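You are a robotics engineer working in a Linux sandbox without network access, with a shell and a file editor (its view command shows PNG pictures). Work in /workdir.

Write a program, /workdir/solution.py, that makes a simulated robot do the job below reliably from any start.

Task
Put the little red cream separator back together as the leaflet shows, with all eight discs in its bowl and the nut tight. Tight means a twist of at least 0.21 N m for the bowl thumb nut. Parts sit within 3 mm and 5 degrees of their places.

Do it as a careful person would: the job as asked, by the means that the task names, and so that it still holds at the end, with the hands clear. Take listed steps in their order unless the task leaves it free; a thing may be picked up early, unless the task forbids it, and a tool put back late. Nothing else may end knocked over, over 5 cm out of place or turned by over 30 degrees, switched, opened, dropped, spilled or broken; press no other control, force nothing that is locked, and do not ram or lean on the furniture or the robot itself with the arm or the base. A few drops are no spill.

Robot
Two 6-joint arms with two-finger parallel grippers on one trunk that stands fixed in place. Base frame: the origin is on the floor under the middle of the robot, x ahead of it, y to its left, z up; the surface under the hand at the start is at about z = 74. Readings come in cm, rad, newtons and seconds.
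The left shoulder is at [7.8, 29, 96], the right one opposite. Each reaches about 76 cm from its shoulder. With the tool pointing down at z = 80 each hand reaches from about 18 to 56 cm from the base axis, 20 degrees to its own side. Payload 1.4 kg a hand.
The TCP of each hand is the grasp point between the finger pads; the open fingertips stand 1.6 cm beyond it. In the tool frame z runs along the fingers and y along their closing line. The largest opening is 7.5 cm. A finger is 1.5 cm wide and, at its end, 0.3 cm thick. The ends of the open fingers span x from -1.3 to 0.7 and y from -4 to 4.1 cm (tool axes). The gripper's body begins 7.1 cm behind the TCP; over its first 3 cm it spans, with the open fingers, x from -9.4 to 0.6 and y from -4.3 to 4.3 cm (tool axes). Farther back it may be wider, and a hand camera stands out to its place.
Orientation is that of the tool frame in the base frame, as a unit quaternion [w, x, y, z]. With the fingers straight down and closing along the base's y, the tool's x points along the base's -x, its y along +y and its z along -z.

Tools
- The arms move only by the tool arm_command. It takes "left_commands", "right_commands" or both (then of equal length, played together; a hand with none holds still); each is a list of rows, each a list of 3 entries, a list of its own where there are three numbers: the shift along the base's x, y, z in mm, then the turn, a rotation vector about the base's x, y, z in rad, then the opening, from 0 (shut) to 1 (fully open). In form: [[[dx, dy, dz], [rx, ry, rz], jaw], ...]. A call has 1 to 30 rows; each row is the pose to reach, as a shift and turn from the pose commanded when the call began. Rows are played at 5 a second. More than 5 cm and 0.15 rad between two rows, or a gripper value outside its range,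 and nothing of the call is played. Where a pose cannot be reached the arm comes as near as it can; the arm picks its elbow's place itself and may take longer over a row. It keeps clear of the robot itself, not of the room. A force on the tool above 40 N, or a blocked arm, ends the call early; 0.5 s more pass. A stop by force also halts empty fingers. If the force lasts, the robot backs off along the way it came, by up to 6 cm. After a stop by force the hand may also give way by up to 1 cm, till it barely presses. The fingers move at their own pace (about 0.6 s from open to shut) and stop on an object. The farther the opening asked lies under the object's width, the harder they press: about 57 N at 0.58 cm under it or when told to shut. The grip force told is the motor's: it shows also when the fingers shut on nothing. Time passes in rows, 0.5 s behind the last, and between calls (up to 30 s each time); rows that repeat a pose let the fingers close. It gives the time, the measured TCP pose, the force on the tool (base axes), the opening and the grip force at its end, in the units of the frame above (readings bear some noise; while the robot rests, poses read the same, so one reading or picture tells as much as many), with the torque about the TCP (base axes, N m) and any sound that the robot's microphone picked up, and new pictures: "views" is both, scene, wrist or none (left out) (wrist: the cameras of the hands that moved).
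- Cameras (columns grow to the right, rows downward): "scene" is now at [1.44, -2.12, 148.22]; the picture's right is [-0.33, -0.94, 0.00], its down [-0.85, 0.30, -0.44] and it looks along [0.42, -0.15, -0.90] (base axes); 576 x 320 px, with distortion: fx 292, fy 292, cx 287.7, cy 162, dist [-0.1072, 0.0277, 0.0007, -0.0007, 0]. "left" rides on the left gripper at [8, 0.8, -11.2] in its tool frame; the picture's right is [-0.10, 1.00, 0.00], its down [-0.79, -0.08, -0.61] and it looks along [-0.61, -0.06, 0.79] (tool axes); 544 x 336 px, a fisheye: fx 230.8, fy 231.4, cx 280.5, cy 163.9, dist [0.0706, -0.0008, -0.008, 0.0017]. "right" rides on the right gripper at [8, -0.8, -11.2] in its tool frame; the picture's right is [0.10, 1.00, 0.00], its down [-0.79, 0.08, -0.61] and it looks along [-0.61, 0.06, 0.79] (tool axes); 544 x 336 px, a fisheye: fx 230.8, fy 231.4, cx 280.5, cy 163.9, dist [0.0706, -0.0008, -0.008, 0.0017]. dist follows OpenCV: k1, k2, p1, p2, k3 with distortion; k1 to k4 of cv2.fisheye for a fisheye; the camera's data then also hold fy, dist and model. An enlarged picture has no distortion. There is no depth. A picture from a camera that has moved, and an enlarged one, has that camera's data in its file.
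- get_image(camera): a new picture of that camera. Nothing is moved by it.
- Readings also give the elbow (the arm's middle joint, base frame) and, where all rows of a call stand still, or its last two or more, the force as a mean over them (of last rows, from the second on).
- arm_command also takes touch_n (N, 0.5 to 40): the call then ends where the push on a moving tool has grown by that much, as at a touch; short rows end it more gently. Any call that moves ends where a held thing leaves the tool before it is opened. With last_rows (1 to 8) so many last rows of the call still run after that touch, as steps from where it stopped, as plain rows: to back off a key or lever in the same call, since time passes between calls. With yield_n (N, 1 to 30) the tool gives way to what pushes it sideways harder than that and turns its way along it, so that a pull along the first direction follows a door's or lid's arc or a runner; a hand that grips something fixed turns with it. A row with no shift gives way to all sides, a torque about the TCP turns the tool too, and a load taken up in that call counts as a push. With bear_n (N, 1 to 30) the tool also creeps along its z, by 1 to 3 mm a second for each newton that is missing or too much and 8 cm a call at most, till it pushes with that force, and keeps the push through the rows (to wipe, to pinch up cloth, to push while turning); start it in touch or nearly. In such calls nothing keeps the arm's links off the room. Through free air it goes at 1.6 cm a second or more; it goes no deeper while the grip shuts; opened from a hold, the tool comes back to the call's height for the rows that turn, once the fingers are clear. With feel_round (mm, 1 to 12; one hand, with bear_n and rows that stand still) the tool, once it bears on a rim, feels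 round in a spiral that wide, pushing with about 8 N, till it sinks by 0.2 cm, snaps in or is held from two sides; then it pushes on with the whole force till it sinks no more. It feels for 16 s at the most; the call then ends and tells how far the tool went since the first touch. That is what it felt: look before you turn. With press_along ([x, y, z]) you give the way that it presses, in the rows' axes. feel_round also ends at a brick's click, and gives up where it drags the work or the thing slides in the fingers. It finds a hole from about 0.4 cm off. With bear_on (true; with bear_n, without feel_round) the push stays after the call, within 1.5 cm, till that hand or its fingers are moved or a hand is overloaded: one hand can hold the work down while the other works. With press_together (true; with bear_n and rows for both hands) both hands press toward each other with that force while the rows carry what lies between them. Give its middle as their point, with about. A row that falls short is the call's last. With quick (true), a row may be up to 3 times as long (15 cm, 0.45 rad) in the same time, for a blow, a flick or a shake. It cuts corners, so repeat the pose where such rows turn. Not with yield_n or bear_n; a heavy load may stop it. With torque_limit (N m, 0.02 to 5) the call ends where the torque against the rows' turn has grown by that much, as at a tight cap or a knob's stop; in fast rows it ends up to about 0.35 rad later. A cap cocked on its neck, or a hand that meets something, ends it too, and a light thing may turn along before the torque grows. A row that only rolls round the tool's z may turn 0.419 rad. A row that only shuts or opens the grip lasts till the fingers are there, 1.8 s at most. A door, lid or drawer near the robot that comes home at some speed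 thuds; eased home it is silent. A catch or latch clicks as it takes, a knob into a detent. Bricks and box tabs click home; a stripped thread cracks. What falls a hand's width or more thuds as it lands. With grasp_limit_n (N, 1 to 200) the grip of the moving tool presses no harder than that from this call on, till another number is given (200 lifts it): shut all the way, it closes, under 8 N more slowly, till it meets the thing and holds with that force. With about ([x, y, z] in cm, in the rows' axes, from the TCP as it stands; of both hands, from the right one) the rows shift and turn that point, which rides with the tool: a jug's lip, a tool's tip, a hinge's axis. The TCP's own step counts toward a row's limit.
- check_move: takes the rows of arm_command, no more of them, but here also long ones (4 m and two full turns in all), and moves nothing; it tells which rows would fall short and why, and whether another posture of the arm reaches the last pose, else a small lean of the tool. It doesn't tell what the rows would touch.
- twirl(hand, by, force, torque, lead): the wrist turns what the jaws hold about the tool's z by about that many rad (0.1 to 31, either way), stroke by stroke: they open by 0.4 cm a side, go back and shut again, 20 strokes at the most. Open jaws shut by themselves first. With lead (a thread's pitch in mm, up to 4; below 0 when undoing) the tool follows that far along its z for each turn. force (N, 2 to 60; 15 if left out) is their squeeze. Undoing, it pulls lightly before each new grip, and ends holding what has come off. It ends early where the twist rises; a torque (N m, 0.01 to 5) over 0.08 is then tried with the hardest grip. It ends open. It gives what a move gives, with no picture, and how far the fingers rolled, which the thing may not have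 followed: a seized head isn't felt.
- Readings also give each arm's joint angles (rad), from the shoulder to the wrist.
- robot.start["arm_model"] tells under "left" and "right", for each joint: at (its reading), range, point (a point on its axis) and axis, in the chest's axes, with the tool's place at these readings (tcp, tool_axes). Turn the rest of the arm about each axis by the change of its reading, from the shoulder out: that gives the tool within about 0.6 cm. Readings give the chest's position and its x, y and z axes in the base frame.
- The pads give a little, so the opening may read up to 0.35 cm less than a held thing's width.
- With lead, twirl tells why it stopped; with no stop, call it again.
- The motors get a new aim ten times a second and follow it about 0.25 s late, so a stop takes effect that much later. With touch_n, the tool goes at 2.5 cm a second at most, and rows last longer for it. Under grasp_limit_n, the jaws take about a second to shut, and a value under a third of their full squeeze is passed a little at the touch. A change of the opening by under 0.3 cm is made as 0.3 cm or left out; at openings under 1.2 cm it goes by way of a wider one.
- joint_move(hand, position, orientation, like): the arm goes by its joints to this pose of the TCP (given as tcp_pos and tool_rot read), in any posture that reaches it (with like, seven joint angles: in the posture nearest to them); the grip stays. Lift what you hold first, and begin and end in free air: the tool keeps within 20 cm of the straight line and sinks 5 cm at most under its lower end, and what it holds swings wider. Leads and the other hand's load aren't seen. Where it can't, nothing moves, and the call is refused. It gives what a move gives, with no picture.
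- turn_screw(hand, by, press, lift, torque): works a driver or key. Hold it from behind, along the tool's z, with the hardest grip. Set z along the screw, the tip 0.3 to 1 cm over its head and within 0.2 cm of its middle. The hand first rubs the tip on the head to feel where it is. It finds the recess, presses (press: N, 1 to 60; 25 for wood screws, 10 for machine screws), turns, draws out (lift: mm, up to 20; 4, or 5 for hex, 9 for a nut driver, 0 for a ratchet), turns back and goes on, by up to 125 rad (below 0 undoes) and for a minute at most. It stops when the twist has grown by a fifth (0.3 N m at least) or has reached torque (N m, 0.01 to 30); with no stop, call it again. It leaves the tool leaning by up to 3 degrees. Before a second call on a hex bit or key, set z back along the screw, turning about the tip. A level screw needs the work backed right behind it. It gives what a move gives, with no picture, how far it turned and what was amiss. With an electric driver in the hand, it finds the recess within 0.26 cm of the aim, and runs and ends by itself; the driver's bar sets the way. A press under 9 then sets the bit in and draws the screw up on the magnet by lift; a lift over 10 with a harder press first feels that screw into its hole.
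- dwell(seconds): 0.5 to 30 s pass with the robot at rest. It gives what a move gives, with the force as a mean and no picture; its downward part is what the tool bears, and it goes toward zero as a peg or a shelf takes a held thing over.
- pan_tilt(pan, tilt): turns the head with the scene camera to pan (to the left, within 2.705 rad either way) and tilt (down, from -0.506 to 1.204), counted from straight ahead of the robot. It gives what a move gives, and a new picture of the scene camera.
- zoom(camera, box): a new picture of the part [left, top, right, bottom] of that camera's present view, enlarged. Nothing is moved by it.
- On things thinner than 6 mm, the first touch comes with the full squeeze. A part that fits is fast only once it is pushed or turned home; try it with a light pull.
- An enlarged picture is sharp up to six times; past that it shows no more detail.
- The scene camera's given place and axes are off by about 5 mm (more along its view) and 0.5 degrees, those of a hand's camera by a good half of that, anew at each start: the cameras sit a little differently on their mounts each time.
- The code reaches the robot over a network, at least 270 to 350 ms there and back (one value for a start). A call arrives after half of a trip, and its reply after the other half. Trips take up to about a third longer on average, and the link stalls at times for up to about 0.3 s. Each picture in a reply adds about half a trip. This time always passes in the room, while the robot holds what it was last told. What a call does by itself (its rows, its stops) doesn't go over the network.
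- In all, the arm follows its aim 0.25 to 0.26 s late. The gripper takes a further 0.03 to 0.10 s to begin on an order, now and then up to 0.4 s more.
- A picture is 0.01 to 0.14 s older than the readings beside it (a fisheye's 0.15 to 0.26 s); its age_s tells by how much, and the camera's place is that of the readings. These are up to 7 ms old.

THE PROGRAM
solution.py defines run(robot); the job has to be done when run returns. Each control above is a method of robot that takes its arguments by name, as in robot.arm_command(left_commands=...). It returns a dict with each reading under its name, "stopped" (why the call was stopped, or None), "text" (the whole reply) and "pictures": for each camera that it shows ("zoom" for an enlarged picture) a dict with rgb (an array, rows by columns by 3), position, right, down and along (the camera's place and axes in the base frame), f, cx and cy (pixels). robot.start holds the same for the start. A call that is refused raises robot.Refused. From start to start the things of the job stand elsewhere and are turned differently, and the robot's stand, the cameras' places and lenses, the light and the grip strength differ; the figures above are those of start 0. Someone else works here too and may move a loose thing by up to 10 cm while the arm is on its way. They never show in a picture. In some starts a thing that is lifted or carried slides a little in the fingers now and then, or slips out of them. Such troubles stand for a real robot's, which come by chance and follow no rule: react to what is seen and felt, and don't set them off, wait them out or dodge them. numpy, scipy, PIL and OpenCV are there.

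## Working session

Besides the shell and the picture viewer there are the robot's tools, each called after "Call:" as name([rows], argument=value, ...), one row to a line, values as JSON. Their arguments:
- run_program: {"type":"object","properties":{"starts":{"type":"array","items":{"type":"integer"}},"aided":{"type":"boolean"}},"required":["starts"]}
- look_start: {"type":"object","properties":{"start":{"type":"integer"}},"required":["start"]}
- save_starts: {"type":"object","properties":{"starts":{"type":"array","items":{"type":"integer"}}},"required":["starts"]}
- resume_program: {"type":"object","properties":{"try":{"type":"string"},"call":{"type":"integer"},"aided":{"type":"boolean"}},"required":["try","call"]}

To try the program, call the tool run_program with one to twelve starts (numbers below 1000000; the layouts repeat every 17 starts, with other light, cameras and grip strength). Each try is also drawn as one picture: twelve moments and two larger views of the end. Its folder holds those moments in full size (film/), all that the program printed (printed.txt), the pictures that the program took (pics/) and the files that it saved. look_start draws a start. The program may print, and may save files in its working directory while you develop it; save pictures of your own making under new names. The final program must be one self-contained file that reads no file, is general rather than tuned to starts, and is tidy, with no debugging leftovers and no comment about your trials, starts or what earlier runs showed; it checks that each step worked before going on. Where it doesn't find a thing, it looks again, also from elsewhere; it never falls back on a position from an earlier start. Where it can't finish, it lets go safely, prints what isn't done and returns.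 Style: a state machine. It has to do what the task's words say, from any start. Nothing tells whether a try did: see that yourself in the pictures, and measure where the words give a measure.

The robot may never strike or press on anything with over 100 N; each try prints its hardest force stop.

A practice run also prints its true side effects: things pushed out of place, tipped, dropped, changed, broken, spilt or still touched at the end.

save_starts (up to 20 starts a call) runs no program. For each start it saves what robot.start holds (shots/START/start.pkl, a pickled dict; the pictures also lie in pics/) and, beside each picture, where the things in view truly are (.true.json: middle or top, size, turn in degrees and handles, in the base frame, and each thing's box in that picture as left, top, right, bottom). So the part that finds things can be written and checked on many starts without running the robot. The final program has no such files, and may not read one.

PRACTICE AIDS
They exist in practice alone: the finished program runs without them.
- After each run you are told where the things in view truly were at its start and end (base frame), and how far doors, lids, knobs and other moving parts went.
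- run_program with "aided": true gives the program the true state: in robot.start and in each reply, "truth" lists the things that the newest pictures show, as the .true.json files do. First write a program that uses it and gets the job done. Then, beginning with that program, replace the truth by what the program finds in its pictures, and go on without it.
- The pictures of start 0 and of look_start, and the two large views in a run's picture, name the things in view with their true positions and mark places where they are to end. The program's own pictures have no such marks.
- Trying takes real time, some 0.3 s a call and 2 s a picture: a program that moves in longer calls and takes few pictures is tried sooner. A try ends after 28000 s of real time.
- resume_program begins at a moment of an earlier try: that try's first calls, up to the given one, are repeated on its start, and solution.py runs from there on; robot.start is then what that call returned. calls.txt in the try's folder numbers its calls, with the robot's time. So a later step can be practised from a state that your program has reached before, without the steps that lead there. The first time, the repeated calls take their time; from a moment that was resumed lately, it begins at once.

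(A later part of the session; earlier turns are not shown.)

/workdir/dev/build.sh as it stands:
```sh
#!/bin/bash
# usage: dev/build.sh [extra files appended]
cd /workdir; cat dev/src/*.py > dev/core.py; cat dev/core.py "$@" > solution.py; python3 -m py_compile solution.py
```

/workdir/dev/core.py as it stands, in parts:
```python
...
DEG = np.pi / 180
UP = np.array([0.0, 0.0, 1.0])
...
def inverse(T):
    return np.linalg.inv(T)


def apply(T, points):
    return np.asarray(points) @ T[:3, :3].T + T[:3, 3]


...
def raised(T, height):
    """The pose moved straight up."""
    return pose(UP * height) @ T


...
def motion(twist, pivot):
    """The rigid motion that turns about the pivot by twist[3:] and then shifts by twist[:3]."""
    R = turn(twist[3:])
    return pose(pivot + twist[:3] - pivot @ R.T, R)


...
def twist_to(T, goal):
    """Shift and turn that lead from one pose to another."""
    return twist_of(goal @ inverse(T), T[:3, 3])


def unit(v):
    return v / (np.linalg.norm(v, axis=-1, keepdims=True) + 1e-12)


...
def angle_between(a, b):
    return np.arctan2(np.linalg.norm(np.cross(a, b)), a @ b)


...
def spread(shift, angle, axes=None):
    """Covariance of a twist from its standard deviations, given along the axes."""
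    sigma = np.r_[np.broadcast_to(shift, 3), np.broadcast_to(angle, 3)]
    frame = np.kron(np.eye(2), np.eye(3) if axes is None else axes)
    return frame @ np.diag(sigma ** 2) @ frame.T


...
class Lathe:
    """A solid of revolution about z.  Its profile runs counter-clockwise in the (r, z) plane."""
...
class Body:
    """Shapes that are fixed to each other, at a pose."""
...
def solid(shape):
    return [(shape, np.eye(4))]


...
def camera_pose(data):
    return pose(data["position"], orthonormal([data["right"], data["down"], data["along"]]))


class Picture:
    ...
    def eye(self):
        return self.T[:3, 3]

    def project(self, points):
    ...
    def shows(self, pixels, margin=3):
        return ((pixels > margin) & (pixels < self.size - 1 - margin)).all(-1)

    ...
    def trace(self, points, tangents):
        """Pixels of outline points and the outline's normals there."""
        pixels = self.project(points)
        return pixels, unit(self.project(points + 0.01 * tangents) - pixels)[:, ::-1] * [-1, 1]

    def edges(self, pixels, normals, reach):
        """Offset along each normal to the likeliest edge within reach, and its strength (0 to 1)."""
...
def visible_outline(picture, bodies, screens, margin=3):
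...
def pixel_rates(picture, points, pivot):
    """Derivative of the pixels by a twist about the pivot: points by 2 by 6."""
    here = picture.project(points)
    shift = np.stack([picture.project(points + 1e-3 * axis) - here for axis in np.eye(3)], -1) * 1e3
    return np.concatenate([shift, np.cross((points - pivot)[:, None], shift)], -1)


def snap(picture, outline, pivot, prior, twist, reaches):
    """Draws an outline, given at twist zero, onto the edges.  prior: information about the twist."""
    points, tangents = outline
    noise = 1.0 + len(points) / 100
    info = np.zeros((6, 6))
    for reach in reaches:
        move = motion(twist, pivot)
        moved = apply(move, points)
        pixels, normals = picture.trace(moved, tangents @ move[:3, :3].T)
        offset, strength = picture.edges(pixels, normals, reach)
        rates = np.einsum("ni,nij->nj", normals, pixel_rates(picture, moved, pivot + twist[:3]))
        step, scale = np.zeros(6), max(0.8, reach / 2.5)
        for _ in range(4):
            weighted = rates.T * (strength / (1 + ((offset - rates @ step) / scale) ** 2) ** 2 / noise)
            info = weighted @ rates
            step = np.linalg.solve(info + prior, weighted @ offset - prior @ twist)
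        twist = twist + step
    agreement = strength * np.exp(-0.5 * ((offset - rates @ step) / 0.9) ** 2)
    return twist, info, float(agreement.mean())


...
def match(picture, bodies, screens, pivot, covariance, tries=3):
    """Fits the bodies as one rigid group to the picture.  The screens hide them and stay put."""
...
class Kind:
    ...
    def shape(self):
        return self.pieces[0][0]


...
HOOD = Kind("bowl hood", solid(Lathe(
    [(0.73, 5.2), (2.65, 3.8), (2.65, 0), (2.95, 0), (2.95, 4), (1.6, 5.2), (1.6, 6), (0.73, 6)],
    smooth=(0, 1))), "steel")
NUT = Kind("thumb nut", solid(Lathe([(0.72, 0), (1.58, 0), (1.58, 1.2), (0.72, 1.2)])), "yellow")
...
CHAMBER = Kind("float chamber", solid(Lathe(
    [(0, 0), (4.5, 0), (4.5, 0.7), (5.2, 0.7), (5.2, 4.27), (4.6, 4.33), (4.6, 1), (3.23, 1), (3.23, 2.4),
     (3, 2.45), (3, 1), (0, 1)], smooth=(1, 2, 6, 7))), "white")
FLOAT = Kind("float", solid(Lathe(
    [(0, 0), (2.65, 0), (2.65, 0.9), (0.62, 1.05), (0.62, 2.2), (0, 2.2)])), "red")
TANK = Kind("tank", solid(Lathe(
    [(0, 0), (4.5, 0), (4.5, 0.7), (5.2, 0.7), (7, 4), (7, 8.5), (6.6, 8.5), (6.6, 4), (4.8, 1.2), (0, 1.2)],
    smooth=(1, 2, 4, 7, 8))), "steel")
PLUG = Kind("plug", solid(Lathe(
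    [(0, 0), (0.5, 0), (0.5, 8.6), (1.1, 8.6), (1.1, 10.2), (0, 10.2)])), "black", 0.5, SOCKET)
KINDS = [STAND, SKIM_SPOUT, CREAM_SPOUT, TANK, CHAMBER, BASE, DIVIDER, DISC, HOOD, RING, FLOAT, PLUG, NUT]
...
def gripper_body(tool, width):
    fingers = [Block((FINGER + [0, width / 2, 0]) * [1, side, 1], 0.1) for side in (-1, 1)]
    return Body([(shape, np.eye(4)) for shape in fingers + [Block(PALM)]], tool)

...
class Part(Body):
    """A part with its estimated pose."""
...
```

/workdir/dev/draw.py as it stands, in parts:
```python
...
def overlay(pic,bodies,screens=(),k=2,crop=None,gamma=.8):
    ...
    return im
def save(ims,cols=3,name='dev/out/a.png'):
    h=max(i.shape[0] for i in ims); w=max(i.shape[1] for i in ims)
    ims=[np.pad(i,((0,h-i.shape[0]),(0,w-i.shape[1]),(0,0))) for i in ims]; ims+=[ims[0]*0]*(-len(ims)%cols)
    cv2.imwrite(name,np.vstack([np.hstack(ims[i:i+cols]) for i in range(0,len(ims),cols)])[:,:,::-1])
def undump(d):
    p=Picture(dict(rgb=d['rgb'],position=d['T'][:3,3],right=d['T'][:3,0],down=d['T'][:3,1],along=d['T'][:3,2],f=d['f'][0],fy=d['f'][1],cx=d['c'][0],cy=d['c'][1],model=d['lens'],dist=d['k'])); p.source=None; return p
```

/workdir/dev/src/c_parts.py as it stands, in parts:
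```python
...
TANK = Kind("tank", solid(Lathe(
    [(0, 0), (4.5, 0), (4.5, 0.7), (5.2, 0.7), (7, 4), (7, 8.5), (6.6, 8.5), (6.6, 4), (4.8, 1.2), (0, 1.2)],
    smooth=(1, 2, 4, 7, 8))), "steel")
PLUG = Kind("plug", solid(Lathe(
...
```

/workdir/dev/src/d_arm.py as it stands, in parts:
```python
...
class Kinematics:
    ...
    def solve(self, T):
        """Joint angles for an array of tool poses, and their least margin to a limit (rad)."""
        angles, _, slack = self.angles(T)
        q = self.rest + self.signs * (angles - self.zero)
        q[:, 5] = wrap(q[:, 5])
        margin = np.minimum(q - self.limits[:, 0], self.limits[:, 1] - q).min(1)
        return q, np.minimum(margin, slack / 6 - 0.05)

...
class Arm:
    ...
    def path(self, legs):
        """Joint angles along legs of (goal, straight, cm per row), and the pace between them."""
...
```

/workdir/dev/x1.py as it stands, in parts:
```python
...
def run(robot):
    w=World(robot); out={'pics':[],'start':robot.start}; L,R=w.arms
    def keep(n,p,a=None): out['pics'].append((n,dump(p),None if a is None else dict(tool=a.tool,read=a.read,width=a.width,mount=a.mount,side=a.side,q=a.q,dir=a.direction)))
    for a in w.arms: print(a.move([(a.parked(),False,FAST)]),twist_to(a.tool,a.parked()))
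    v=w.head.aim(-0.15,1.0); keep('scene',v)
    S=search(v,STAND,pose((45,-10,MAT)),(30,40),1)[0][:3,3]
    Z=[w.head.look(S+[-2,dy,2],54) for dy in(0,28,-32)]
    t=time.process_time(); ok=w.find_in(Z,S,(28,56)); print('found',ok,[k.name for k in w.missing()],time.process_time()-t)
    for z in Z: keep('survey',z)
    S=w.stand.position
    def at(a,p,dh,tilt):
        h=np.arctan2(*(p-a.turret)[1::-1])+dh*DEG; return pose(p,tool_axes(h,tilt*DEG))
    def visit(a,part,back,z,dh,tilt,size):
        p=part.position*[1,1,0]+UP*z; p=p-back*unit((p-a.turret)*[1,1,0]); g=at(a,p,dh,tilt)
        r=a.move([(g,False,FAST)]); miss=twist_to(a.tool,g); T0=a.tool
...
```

View /workdir/dev/out/a.png

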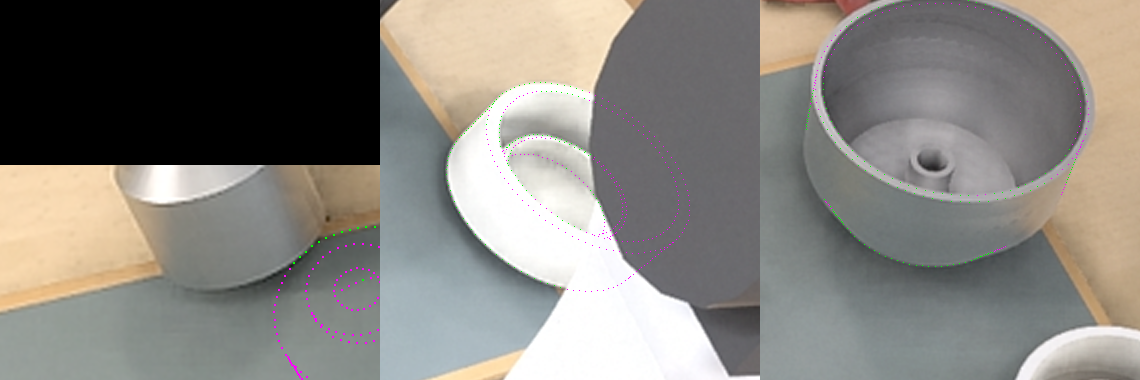

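```bash
cd /workdir && sed -i 's/Z=\[w.head.look(S+\[-2,dy,2\],54) for dy in(0,28,-32)\]/Z=[w.head.look(S+[1,dy,1],60) for dy in(0,26,-32)]/' dev/x1.py && python3 - <<'E'
p='/workdir/dev/src/c_parts.py'; s=open(p).read()
s=s.replace('''(6.6, 4), (4.8, 1.2), (0, 1.2)],
    smooth=(1, 2, 4, 7, 8))), "steel")''','''(6.6, 4), (4.8, 1.2), (1.0, 1.2),
     (1.0, 3.2), (0.65, 3.2), (0.65, 1.2), (0, 1.2)], smooth=(1, 2, 4, 7, 12))), "steel")''')
open(p,'w').write(s)
E
dev/build.sh dev/x1.py
```

```text
(no output)
```

Call:
run_program(starts=[2,10,4])

```text
start 2: the program ran to its end; ended at 133 s after 74 calls; force stops 0; side effects: none; picture: runs/008_start2/film.png
truly, at the start (base frame, cm): separator stand middle [44.9, -10.5, 79.4], turned -90.0 degrees; bowl base middle [53.5, 2.5, 80.0], turned -90.0 degrees; bowl ring middle [54.0, 11.0, 76.1], turned -90.0 degrees; cone disc middle [31.0, 3.1, 76.7], turned -90.0 degrees; cone disc middle [31.0, 11.1, 76.7], turned -90.0 degrees; cone disc middle [31.1, 19.1, 76.7], turned -90.0 degrees; cone disc middle [31.1, 27.1, 76.7], turned -90.0 degrees; cone disc middle [38.5, 3.0, 76.7], turned -90.0 degrees; cone disc middle [38.5, 11.0, 76.7], turned -90.0 degrees; cone disc middle [38.6, 19.0, 76.7], turned -90.0 degrees; cone disc middle [38.6, 27.0, 76.7], turned -90.0 degrees; dividing disc middle [46.2, 11.0, 77.2], turned -90.0 degrees; bowl hood middle [60.1, 21.4, 77.7], turned -163.0 degrees; skim milk spout middle [32.3, -28.5, 77.5], turned -90.0 degrees; cream spout middle [44.3, -28.6, 77.0], turned -90.0 degrees; float chamber middle [30.0, -49.8, 77.0], turned -36.0 degrees
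truly, at the end (base frame, cm): separator stand middle [44.9, -10.5, 79.4], turned -90.0 degrees; bowl base middle [53.5, 2.5, 80.0], turned -90.0 degrees; bowl ring middle [54.0, 11.0, 76.1], turned -90.0 degrees; cone disc middle [31.0, 3.1, 76.7], turned -90.0 degrees; cone disc middle [31.0, 11.1, 76.7], turned -90.0 degrees; cone disc middle [31.1, 19.1, 76.7], turned -90.0 degrees; cone disc middle [31.1, 27.1, 76.7], turned -90.0 degrees; cone disc middle [38.5, 3.0, 76.7], turned -90.0 degrees; cone disc middle [38.5, 11.0, 76.7], turned -90.0 degrees; cone disc middle [38.6, 19.0, 76.7], turned -90.0 degrees; cone disc middle [38.6, 27.0, 76.7], turned -90.0 degrees; dividing disc middle [46.2, 11.0, 77.2], turned -90.0 degrees; bowl hood middle [60.1, 21.4, 77.7], turned -163.0 degrees; skim milk spout middle [32.3, -28.5, 77.5], turned -90.0 degrees; cream spout middle [44.3, -28.6, 77.0], turned -90.0 degrees; float chamber middle [30.0, -49.8, 77.0], turned -36.0 degrees
None [-0.16  0.07 -0.22 -0.   -0.    0.  ]
None [ 0.    0.19  0.34  0.   -0.   -0.  ]
found True [] 17.786898455
left cone disc None miss [0.   0.3  0.21] loc True [ 0.54 -0.37 -0.23] [-0.97  0.76  0.89] fit 0.72
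left bowl base None miss [ 0.01 -0.08 -0.3 ] loc True [0.24 0.3  0.32] [ 0.13  0.25 -0.21] fit 0.70
left bowl ring None miss [-0.1   0.02  0.37] loc True [-0.02 -0.12  0.14] [ 0.43  0.4  -0.03] fit 0.70
left bowl hood None miss [0.09 0.14 0.28] loc True [ 0.05 -0.08 -0.07] [-0.13  0.11  0.04] fit 0.73
left thumb nut None miss [-0.09 -0.03 -0.06] loc True [-0.05  0.02  0.14] [0.05 0.38 0.21] fit 0.42
right stand None miss [ 0.03 -0.12 -0.2 ] loc True [ 0.42 -0.25  0.04] [ 0.92  1.13 -1.43] fit 0.64
right float None miss [-0.27 -0.21 -0.24] loc True [0.15 0.08 0.3 ] [ 0.06 -0.17 -0.14] fit 0.29
right float None miss [ 0.13 -0.02  0.24] loc True [ 0.17 -0.16 -0.07] [ 0.08 -0.07 -0.13] fit 0.34
right plug None miss [ 0.05 -0.07  0.17] loc True [-0.1   0.06  0.17] [0.26 0.16 0.15] fit 0.24
right tank None miss [-0.03 -0.04 -0.03] loc True [ 0.19  0.12 -0.33] [0.41 0.   0.08] fit 0.36
right tank None miss [-0.05  0.17  0.14] loc True [-0.08  0.13  0.  ] [-0.07 -0.09  0.18] fit 0.32
right tank None miss [ 0.28 -0.15  5.24] loc False [-0.09 -0.13 -0.17] [-0.02 -0.02  0.02] fit 0.34
right float chamber None miss [-0.01 -0.04  0.09] loc True [ 0.18 -0.02  0.05] [-0.08 -0.45 -0.25] fit 0.46
right float chamber None miss [ 0.07 -0.04 -0.06] loc True [ 0.01  0.08 -0.07] [-0.22 -0.19  0.12] fit 0.53

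start 10: the program ran to its end; ended at 140 s after 74 calls; force stops 0; side effects: none; picture: runs/008_start10/film.png
truly, at the start (base frame, cm): separator stand middle [41.0, -15.0, 79.4], turned -90.0 degrees; bowl base middle [49.5, -2.0, 80.0], turned -90.0 degrees; bowl ring middle [50.0, 6.5, 76.1], turned -90.0 degrees; cone disc middle [27.0, -1.5, 76.7], turned -90.0 degrees; cone disc middle [27.0, 6.5, 76.7], turned -90.0 degrees; cone disc middle [27.0, 14.5, 76.7], turned -90.0 degrees; cone disc middle [27.0, 22.5, 76.7], turned -90.0 degrees; cone disc middle [34.5, -1.5, 76.7], turned -90.0 degrees; cone disc middle [34.5, 6.5, 76.7], turned -90.0 degrees; cone disc middle [34.5, 14.5, 76.7], turned -90.0 degrees; cone disc middle [34.5, 22.5, 76.7], turned -90.0 degrees; dividing disc middle [42.2, 6.5, 77.2], turned -90.0 degrees; bowl hood middle [47.1, 15.8, 77.9], turned -11.0 degrees; skim milk spout middle [28.5, -33.1, 77.5], turned -90.0 degrees; cream spout middle [40.5, -33.1, 77.0], turned -90.0 degrees; float chamber middle [29.6, -61.4, 76.8], turned -59.0 degrees
truly, at the end (base frame, cm): separator stand middle [41.0, -15.0, 79.4], turned -90.0 degrees; bowl base middle [49.5, -2.0, 80.0], turned -90.0 degrees; bowl ring middle [50.0, 6.5, 76.1], turned -90.0 degrees; cone disc middle [27.0, -1.5, 76.7], turned -90.0 degrees; cone disc middle [27.0, 6.5, 76.7], turned -90.0 degrees; cone disc middle [27.0, 14.5, 76.7], turned -90.0 degrees; cone disc middle [27.0, 22.5, 76.7], turned -90.0 degrees; cone disc middle [34.5, -1.5, 76.7], turned -90.0 degrees; cone disc middle [34.5, 6.5, 76.7], turned -90.0 degrees; cone disc middle [34.5, 14.5, 76.7], turned -90.0 degrees; cone disc middle [34.5, 22.5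, 76.7], turned -90.0 degrees; dividing disc middle [42.2, 6.5, 77.2], turned -90.0 degrees; bowl hood middle [47.1, 15.8, 77.9], turned -11.0 degrees; skim milk spout middle [28.5, -33.1, 77.5], turned -90.0 degrees; cream spout middle [40.5, -33.1, 77.0], turned -90.0 degrees; float chamber middle [29.6, -61.4, 76.8], turned -59.0 degrees
None [ 0.01 -0.01  0.11 -0.   -0.    0.01]
None [-0.04 -0.03  0.09  0.   -0.01 -0.01]
found False ['cone disc'] 25.442840112000003
left cone disc None miss [-0.07  0.02  0.12] loc True [-0.35 -0.07 -0.06] [-2.04 -0.18 -0.48] fit 0.66
left bowl base None miss [ 0.03 -0.03 -0.13] loc True [ 0.15  0.26 -0.33] [ 0.52  0.34 -0.27] fit 0.59
left bowl ring None miss [ 0.04 -0.08 -0.16] loc True [-0.11  0.14 -0.07] [ 0.08 -0.03  0.01] fit 0.69
left bowl hood None miss [-0.16  0.04  0.34] loc True [-0.07 -0.01 -0.01] [-0.05  0.19 -0.17] fit 0.69
left thumb nut None miss [ 0.03  0.03 -0.08] loc True [-0.04  0.04  0.04] [-0.04 -0.26  0.09] fit 0.42
right stand None miss [-0.06 -0.07 -0.  ] loc True [-0.5  -0.39 -0.09] [-1.44  2.39  1.61] fit 0.66
right float None miss [-0.   -0.06  0.07] loc True [0.19 0.16 0.35] [-0.37 -0.01  0.  ] fit 0.33
right float None miss [ 0.09 -0.15  0.2 ] loc True [ 0.02  0.29 -0.27] [0.8  0.38 0.13] fit 0.38
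right plug None miss [0.01 0.07 0.12] loc True [ 0.12  0.13 -0.25] [0.21 0.32 0.03] fit 0.21
right tank None miss [ 0.17  0.04 -0.15] loc True [-0.04  0.34 -0.36] [0.96 0.1  0.23] fit 0.36
right tank None miss [-0.01  0.1   0.1 ] loc True [ 0.02 -0.05  0.05] [-0.12 -0.1  -0.1 ] fit 0.36
right tank None miss [-2.67  1.47  4.23] loc False [ 0.  0. -0.] [-0. -0. -0.] fit 0.08
right float chamber None miss [ 2.06 -1.11  0.41] loc False [ 0.2  -0.2   0.19] [-0.46 -0.37 -0.11] fit 0.15
right float chamber None miss [ 0.72 -0.54  0.5 ] loc True [-0.23  0.28  0.02] [-0.08 -0.   -0.08] fit 0.57

start 4: the program ran to its end; ended at 129 s after 74 calls; force stops 0; side effects: none; picture: runs/008_start4/film.png
truly, at the start (base frame, cm): separator stand middle [46.0, -10.0, 79.4], turned -90.0 degrees; bowl base middle [54.5, 3.0, 80.0], turned -90.0 degrees; bowl ring middle [55.0, 11.5, 76.1], turned -90.0 degrees; cone disc middle [32.0, 3.5, 76.7], turned -90.0 degrees; cone disc middle [32.0, 11.5, 76.7], turned -90.0 degrees; cone disc middle [32.0, 19.5, 76.7], turned -90.0 degrees; cone disc middle [32.0, 27.5, 76.7], turned -90.0 degrees; cone disc middle [39.5, 3.5, 76.7], turned -90.0 degrees; cone disc middle [39.5, 11.5, 76.7], turned -90.0 degrees; cone disc middle [39.5, 19.5, 76.7], turned -90.0 degrees; cone disc middle [39.5, 27.5, 76.7], turned -90.0 degrees; dividing disc middle [47.2, 11.5, 77.2], turned -90.0 degrees; bowl hood middle [50.8, 30.3, 77.9], turned -15.0 degrees; skim milk spout middle [33.5, -28.1, 77.5], turned -90.0 degrees; cream spout middle [45.5, -28.1, 77.0], turned -90.0 degrees; float chamber middle [31.8, -47.6, 77.0], turned -5.0 degrees
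truly, at the end (base frame, cm): separator stand middle [46.0, -10.0, 79.4], turned -90.0 degrees; bowl base middle [54.5, 3.0, 80.0], turned -90.0 degrees; bowl ring middle [55.0, 11.5, 76.1], turned -90.0 degrees; cone disc middle [32.0, 3.5, 76.7], turned -90.0 degrees; cone disc middle [32.0, 11.5, 76.7], turned -90.0 degrees; cone disc middle [32.0, 19.5, 76.7], turned -90.0 degrees; cone disc middle [32.0, 27.5, 76.7], turned -90.0 degrees; cone disc middle [39.5, 3.5, 76.7], turned -90.0 degrees; cone disc middle [39.5, 11.5, 76.7], turned -90.0 degrees; cone disc middle [39.5, 19.5, 76.7], turned -90.0 degrees; cone disc middle [39.5, 27.5, 76.7], turned -90.0 degrees; dividing disc middle [47.2, 11.5, 77.2], turned -90.0 degrees; bowl hood middle [50.8, 30.3, 77.9], turned -15.0 degrees; skim milk spout middle [33.5, -28.1, 77.5], turned -90.0 degrees; cream spout middle [45.5, -28.1, 77.0], turned -90.0 degrees; float chamber middle [31.8, -47.6, 77.0], turned -5.0 degrees
None [-0.05 -0.16  0.01 -0.   -0.   -0.  ]
None [-0.26 -0.03  0.15 -0.   -0.   -0.  ]
found True [] 17.665796307
left cone disc None miss [0.06 0.11 0.3 ] loc True [-0.22  1.06  0.43] [ 0.35  0.08 -2.61] fit 0.68
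left bowl base None miss [-0.05 -0.1  -0.15] loc True [-0.07  0.22 -0.56] [ 0.74  0.86 -0.27] fit 0.63
left bowl ring None miss [ 2.78 -0.99  3.27] loc True [ 0.16 -0.09  0.21] [-0.01 -0.44  0.18] fit 0.55
left bowl hood None miss [-0.02  0.12  0.37] loc True [ 0.01 -0.05 -0.07] [ 0.18  0.34 -0.05] fit 0.71
left thumb nut None miss [-0.08 -0.06 -0.22] loc True [0.07 0.09 0.07] [-0.05 -0.17  0.13] fit 0.41
right stand None miss [-0.16 -0.12 -0.  ] loc True [0.38 1.23 0.17] [ 3.15 -1.2  -0.96] fit 0.69
right float None miss [-0.01 -0.1  -0.22] loc True [-0.06 -0.15 -0.14] [-0.02 -0.02  0.11] fit 0.32
right float None miss [-0.24 -0.09  0.13] loc True [-0.03 -0.41 -0.07] [-0.18  0.12 -0.21] fit 0.51
right plug None miss [-0.04 -0.14 -0.17] loc True [ 0.1  -0.05  0.28] [ 0.1  -0.33  0.02] fit 0.21
right tank None miss [-1.39  0.25  0.11] loc False [-0. -0.  0.] [-0.  0.  0.] fit 0.05
right tank None miss [ 0.04  0.17 -0.08] loc False [-0.  0.  0.] [ 0.  0. -0.] fit 0.01
right tank None miss [ 1.18 -0.49  6.83] loc False [-0.  0. -0.] [-0.  0.  0.] fit 0.10
right float chamber None miss [-0.47  0.19  0.25] loc False [-0.  0.  0.] [ 0. -0. -0.] fit 0.04
right float chamber None miss [ 0.01  0.07 -0.36] loc True [-0.07  0.33 -0.19] [-0.22 -0.2   0.53] fit 0.56
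```

```bash
cd /workdir && cat > dev/t5.py <<'E'
import sys,pickle; sys.path.insert(0,'dev')
from draw import *
np.set_printoptions(precision=2,suppress=True,linewidth=170)
K={k.name:k for k in KINDS}
def load(st):
    d=pickle.load(open(f'runs/008_start{st}/data.pkl','rb')); return d,[Part(K[n],T) for n,T in d['parts']]
if __name__=='__main__':
    d,parts=load(2); ims=[]
    for n,p,a in d['pics']:
        if n in('float','plug','tank','thumb nut','float chamber'): ims.append(cv2.resize(overlay(undump(p),[q for q in parts if q.kind.name==n],k=1),(380,380),interpolation=cv2.INTER_AREA) if 0 else overlay(undump(p),[q for q in parts if q.kind.name==n],k=1))
    save([ims[i] for i in(0,2,3,4,5,8)])
    for st in(2,10,4):
        d,parts=load(st); print([(p.kind.name,p.position,round(angle_between(p.axis,UP)/DEG)) for p in parts if p.kind in(TANK,PLUG,FLOAT,HOOD,CHAMBER,NUT)])
E
python3 dev/t5.py
```

```text
[('float', array([ 55.27, -24.02,  74.92]), 0), ('thumb nut', array([48.39, 27.72, 74.9 ]), 0), ('float chamber', array([ 30.12, -50.04,  74.89]), 0), ('plug', array([ 54.19, -32.92,  75.4 ]), 0), ('tank', array([ 49.32, -47.31,  74.91]), 0), ('bowl hood', array([60.  , 21.04, 74.63]), 18)]
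[('bowl hood', array([46.94, 16.22, 74.88]), 0), ('float', array([ 51.03, -27.75,  74.92]), 0), ('thumb nut', array([39.98, 20.77, 74.9 ]), 0), ('plug', array([ 50.23, -36.48,  75.4 ]), 0), ('tank', array([ 45.49, -51.19,  74.91]), 0), ('float chamber', array([ 29.88, -60.89,  74.55]), 10)]
[('float', array([ 56.28, -22.37,  74.92]), 0), ('bowl hood', array([50.8 , 31.1 , 74.89]), 0), ('thumb nut', array([47.05, 23.35, 74.89]), 0), ('plug', array([ 55.25, -31.2 ,  75.4 ]), 0), ('tank', array([ 50.7 , -45.68,  74.9 ]), 0), ('float chamber', array([ 32.06, -46.93,  74.89]), 0)]
```

View /workdir/dev/out/a.png

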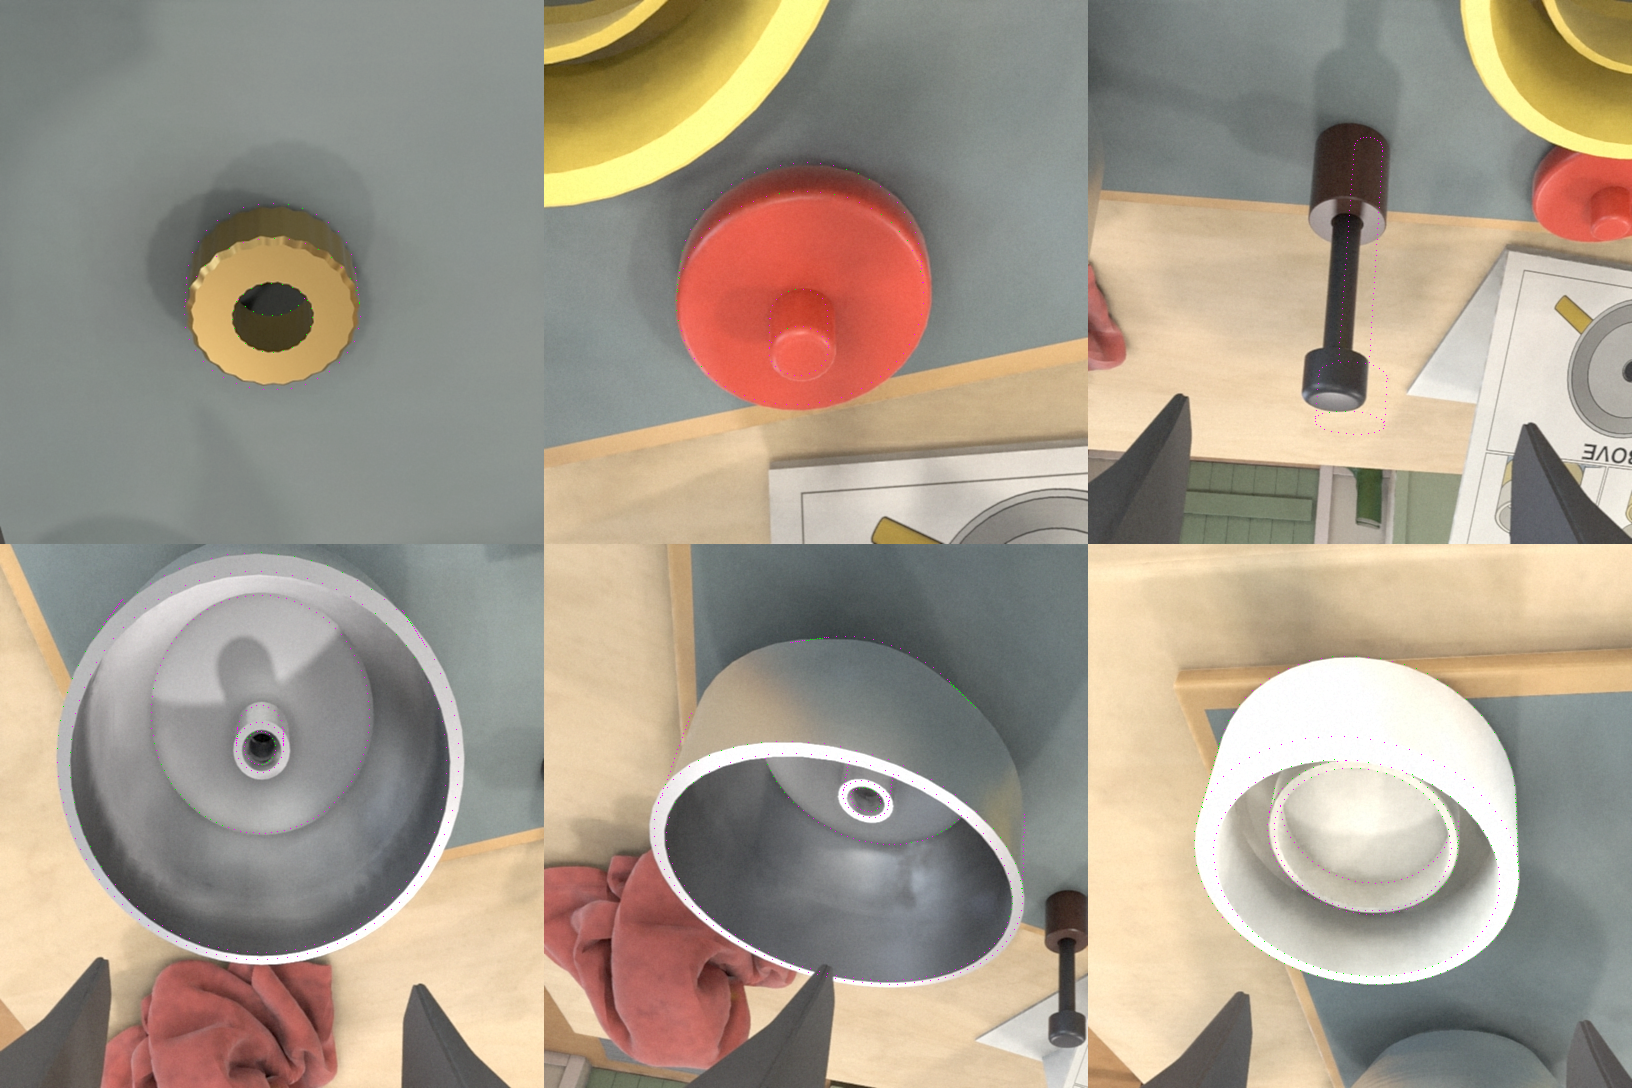

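```bash
cd /workdir && cat > dev/refine.py <<'E'
import sys,pickle; sys.path.insert(0,'dev')
from draw import *
np.set_printoptions(precision=2,suppress=True,linewidth=170)
def refine(profile,smooth,views,reaches=(8,6,5,4,3,3,2,2),sigma=.1,fixed=(),extra=()):
    """views: list of [picture,T,cov,screens]"""
    V=np.array(profile,float); V0=V.copy(); n=len(V); tw=[np.zeros(6) for _ in views]
    for L in reaches:
        sh=Lathe(V,smooth); H=np.eye(2*n)/sigma**2; b=-(V-V0).ravel()/sigma**2; back=[]; sup=np.zeros(n); tot=np.zeros(n)+1e-6; S=[]
        for i in range(n):
            if V0[i,0]==0: H[2*i,2*i]+=1e8
        for i,c in fixed: H[2*i+c,2*i+c]+=1e8
        for (pic,T,cov,scr),t in zip(views,tw):
            piv=apply(T,sh.middle); Tn=motion(t,piv)@T; P,Tg=visible_outline(pic,[Body(solid(sh),Tn)],list(scr)+[Body([e],Tn) for e in extra])
            if len(P)<20: back.append(None); continue
            u,nn=pic.trace(P,Tg); off,w=pic.edges(u,nn,L); agree=w*np.exp(-.5*(off/.9)**2); S.append(agree.mean()); w=w/(1+(off/max(.8,L/2.5))**2)**2/(1+len(P)/100)
            Jp=np.einsum('ni,nij->nj',nn,pixel_rates(pic,P,piv+t[:3])); Q=apply(inverse(Tn),P); rz=np.c_[np.hypot(Q[:,0],Q[:,1]),Q[:,2]]
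            s=np.clip(((rz[:,None]-sh.start)*sh.along).sum(2),0,sh.length); d=np.linalg.norm(rz[:,None]-sh.start-s[...,None]*sh.along,axis=2); i0=d.argmin(1); k=np.arange(len(P)); f=s[k,i0]/sh.length[i0]; i1=(i0+1)%n
            gr=(Jp[:,:3]*(unit(Q*[1,1,0])@Tn[:3,:3].T)).sum(1); gz=Jp[:,:3]@Tn[:3,2]; J=np.zeros((len(P),2*n))
            J[k,2*i0]+=gr*(1-f);J[k,2*i0+1]+=gz*(1-f);J[k,2*i1]+=gr*f;J[k,2*i1+1]+=gz*f
            vi=np.where(f<.01,i0,np.where(f>.99,i1,-1)); np.add.at(sup,vi[vi>=0],agree[vi>=0]); np.add.at(tot,vi[vi>=0],1)
            pr=np.linalg.inv(cov); A=np.linalg.inv((Jp.T*w)@Jp+pr); B=(Jp.T*w)@J; c=Jp.T@(w*off)-pr@t
            H+=(J.T*w)@J-B.T@A@B; b+=J.T@(w*off)-B.T@A@c; back.append((A,B,c))
        dv=np.linalg.solve(H,b); V=V+dv.reshape(-1,2); V[V0[:,0]==0,0]=0
        for j,x in enumerate(back):
            if x: tw[j]=tw[j]+x[0]@(x[2]-x[1]@dv)
    print(' '.join(f'({r:.2f},{z:.2f}|{s/t:.1f}/{t:.0f})' for (r,z),s,t in zip(V,sup,tot))); print('  support',np.array(S))
    return V,[motion(t,apply(v[1],sh.middle))@v[1] for v,t in zip(views,tw)]
E
cat > dev/t6.py <<'E'
from refine import *
from t5 import load
def views(kind,sts=(2,10,4)):
    out=[]
    for st in sts:
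        d,parts=load(st)
        for n,p,a in d['pics']:
            if n in('fingers','gripper','scene'): continue
            pic=undump(p)
            for q in parts:
                if q.kind is kind and pic.shows(pic.project(q.middle),10) and (q.middle-pic.eye)@pic.T[:3,2]>3:
                    scr=[o for o in parts if o is not q and np.linalg.norm(o.position-q.position)<16]+([gripper_body(a['tool'],a['width'])] if a else [])+([Body(kind.holder,raised(q.T,-kind.rest))] if kind.holder else [])
                    out.append([pic,q.T,spread([.4,.4,.15],[.4*DEG,.4*DEG,.01]),scr])
    return out
if __name__=='__main__':
    ims=[]
    for kind,prof,sm in [(TANK,[(0,0),(4.5,0),(4.5,.7),(5.2,.7),(7,4),(7,8.5),(6.6,8.5),(6.6,4),(4.7,1.2),(1,1.2),(1,3.4),(.7,3.4),(.55,2.8),(.55,1.2),(0,1.2)],(1,2,4,7,12,13)),
      (FLOAT,[(0,0),(2.5,0),(2.65,.2),(2.65,.8),(2.5,1),(.62,1),(.62,2.05),(.5,2.2),(0,2.2)],(1,3,4,6)),
      (PLUG,[(0,0),(.5,0),(.5,8.0),(1.1,8.0),(1.1,9.4),(.9,9.6),(0,9.6)],(5,)),(NUT,NUT.shape.start,()),(CHAMBER,CHAMBER.shape.start,(1,2,6,7))]:
        V=views(kind); print(kind.name,len(V))
        if kind in(PLUG,FLOAT):
            for v in V:
                b=Body(solid(Lathe(prof,sm)),v[1]); f=match(v[0],[b],v[3],b.middle,spread([.8,.8,.3],.005)); v[1]=motion(f.twist,b.middle)@v[1]
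        P,Ts=refine(prof,sm,V,fixed=[(0,1),(1,1)],sigma=.2)
        if kind in(TANK,FLOAT,PLUG):
            i=[j for j,v in enumerate(V) if v[0].size[0]==544][{TANK:1,FLOAT:1,PLUG:0}[kind]]; ims.append(overlay(V[i][0],[Body(solid(Lathe(P,sm)),Ts[i])],V[i][3],k=1))
    d,parts=load(4); z=[undump(p) for n,p,a in d['pics'] if n=='tank']; ims.append(z[0].rgb); 
    save(ims,4)
E
cd dev && sed -i "s#open(f'runs#open(f'/workdir/runs#" t5.py && sed -i "s#name='dev/out/a.png'#name='/workdir/dev/out/a.png'#" draw.py && python3 t6.py
```

```text
tank 12
(0.00,0.00|0.0/0) (4.50,0.00|0.0/0) (4.50,0.70|0.0/0) (5.24,0.66|0.8/109) (6.95,3.54|0.0/0) (7.16,8.56|0.6/1045) (6.69,8.54|0.6/1071) (6.60,4.00|0.0/0) (4.96,0.87|0.3/745) (1.23,1.18|0.2/107) (1.02,3.43|0.2/288) (0.82,3.17|0.5/262) (0.55,2.80|0.0/0) (0.55,1.20|0.0/0) (0.00,1.20|0.0/0)
  support [0.68 0.66 0.71 0.61 0.65 0.69 0.73 0.05 0.65 0.02 0.01 0.03]
float 15
(0.00,0.00|0.0/0) (2.50,0.00|0.0/0) (2.70,0.15|0.8/393) (2.70,0.82|0.0/0) (2.52,1.02|0.0/0) (0.67,1.01|0.7/192) (0.68,2.05|0.0/0) (0.59,2.19|0.4/357) (0.00,2.20|0.0/0)
  support [0.64 0.66 0.37 0.45 0.35 0.61 0.62 0.63 0.69 0.46 0.7  0.73 0.66 0.69 0.6 ]
plug 9
(0.00,0.00|0.0/0) (0.48,0.00|0.0/0) (0.49,8.00|0.0/0) (1.07,8.07|0.7/119) (1.05,9.39|0.7/171) (0.87,9.58|0.0/0) (0.00,9.60|0.0/0)
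  support [0.84 0.85 0.81 0.79 0.81 0.83 0.82 0.83 0.83]
thumb nut 7
(0.74,0.00|0.4/51) (1.53,0.00|0.6/128) (1.53,1.09|0.7/233) (0.72,1.22|1.0/154)
  support [0.79 0.66 0.75 0.63 0.74 0.66 0.65]
float chamber 9
(0.00,0.00|0.0/0) (4.50,0.00|0.0/0) (4.50,0.70|0.0/0) (5.21,0.71|0.8/304) (5.21,4.23|0.5/826) (4.58,4.31|0.6/842) (4.60,1.00|0.0/0) (3.26,1.00|0.0/0) (3.21,2.32|0.7/553) (3.05,2.49|0.3/618) (2.94,0.94|0.3/339) (0.00,1.00|0.0/0)
  support [0.76 0.61 0.66 0.72 0.06 0.69 0.71 0.01 0.7 ]
```

View /workdir/dev/out/a.png

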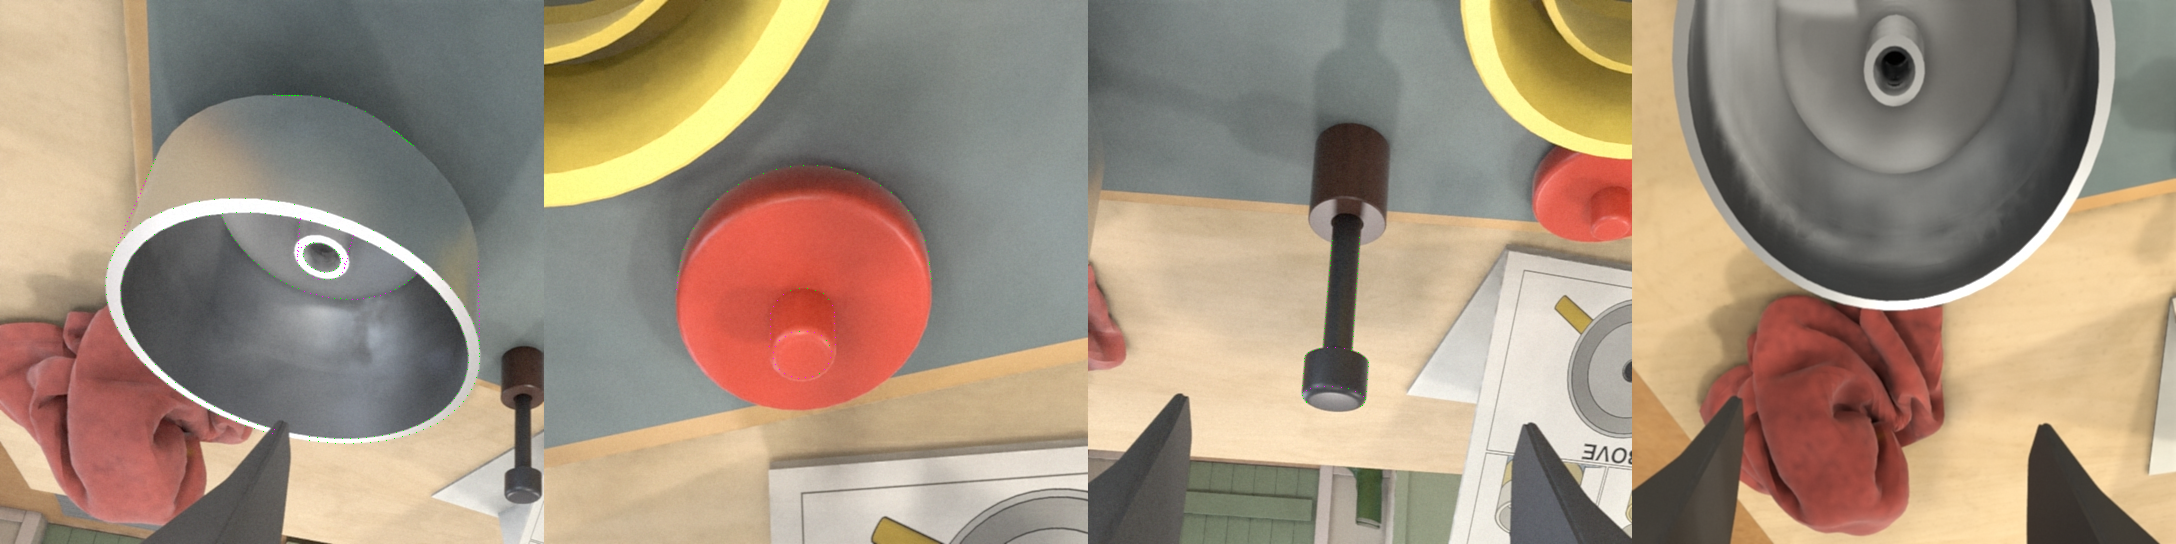

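```bash
cd /workdir && sed -n 52,74p runs/008_start4/calls.txt | cut -c1-200; cd dev; python3 - <<'E'
from t5 import *
import json,glob
ims=[]
d,parts=load(4)
files=sorted(glob.glob('/workdir/runs/008_start4/pics/*_zoom.json'))
for (n,p,a),f in zip([x for x in d['pics'] if x[0]!='scene'],files):
    if a and n not in('fingers','gripper'):
        told=camera_pose(json.load(open(f))); tw=twist_to(told,p['T']); print(n,f[-13:],a['q'],tw[:3],tw[3:]/DEG, twist_to(told,a['read']@a['mount'])[:3])
        if n in('tank','float chamber'): ims.append(cv2.resize(overlay(undump(p),parts,k=1),(400,400),interpolation=cv2.INTER_NEAREST))
save(ims[1:],4)
E
```

```text
52 99.0 s get_image
53 100.2 s zoom
54 103.7 s arm_command
55 104.0 s get_image
56 105.0 s zoom
57 107.3 s arm_command
58 107.6 s get_image
59 108.7 s zoom
60 111.1 s arm_command
61 111.4 s get_image
62 112.1 s zoom
63 114.9 s arm_command
64 115.2 s get_image
65 116.1 s zoom
66 119.9 s arm_command
67 120.2 s get_image
68 120.9 s zoom
69 123.5 s arm_command
70 123.8 s get_image
71 124.6 s zoom
72 127.4 s arm_command
73 127.7 s get_image
74 129.1 s zoom
cone disc 020_zoom.json [0.05 0.14 1.79 1.04 1.58 0.  ] [-0.08  1.4   0.34] [ 0.13  0.16 -2.71] [-0.01 -0.05  0.01]
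bowl base 024_zoom.json [0.51 0.6  1.41 0.6  1.58 0.07] [0.47 1.78 0.19] [ 1.77  0.15 -2.33] [ 0.01  0.01 -0.  ]
bowl ring 028_zoom.json [0.37 1.23 0.48 1.37 1.57 0.07] [0.5  1.56 0.19] [ 0.09  0.79 -2.72] [ 0.01  0.03 -0.01]
bowl hood 031_zoom.json [0.   0.38 1.86 0.46 1.58 0.07] [-0.12  1.39  0.29] [ 0.92  0.91 -2.58] [-0.02 -0.   -0.02]
thumb nut 035_zoom.json [0.18 0.57 1.64 0.73 1.57 0.07] [0.16 1.63 0.35] [ 0.41  0.54 -2.38] [-0.03 -0.02 -0.05]
stand 062_zoom.json [0.48 0.52 1.27 1.18 1.57 0.01] [ 0.13  0.82 -0.41] [ 3.11 -1.38 -1.07] [ 0.04  0.04 -0.06]
float 066_zoom.json [ 0.16  0.99  0.74  1.31  1.52 -0.53] [ 0.18  0.64 -0.65] [ 2.55 -1.95 -0.74] [ 0.05 -0.02 -0.03]
float 070_zoom.json [0.19 0.66 1.36 0.79 1.84 0.49] [ 0.62  0.32 -0.23] [ 2.63 -2.14 -0.95] [ 0.02 -0.   -0.02]
plug 073_zoom.json [-0.02  0.25  2.02  0.2   1.61 -0.02] [0.69 0.34 0.11] [ 2.48 -2.55  0.31] [0.03 0.02 0.01]
tank 077_zoom.json [-0.32  1.03  0.38  1.55  1.61 -0.02] [ 0.16  0.01 -0.08] [ 1.56 -3.47 -1.22] [-0.2   0.07  0.49]
tank 080_zoom.json [-0.41  0.26  1.81  0.72  1.25 -0.72] [ 0.84 -0.31  0.05] [ 1.34 -3.94 -0.66] [ 0.33 -0.17  0.23]
tank 084_zoom.json [-0.34  1.13  0.38  1.54  1.66  0.48] [ 0.2  -0.41 -0.53] [ 1.64 -2.42 -2.07] [-0.18  0.01 -0.15]
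float chamber 087_zoom.json [-0.56  0.34  1.68  1.15  1.61 -0.01] [ 0.67 -0.47 -0.43] [ 0.04 -4.35 -1.93] [ 0.29 -0.23 -0.01]
float chamber 091_zoom.json [-0.62 -0.12  2.36  0.57  1.38 -0.56] [ 0.4  -0.08 -0.34] [ 0.61 -3.88 -0.32] [ 0.03 -0.04 -0.03]
```

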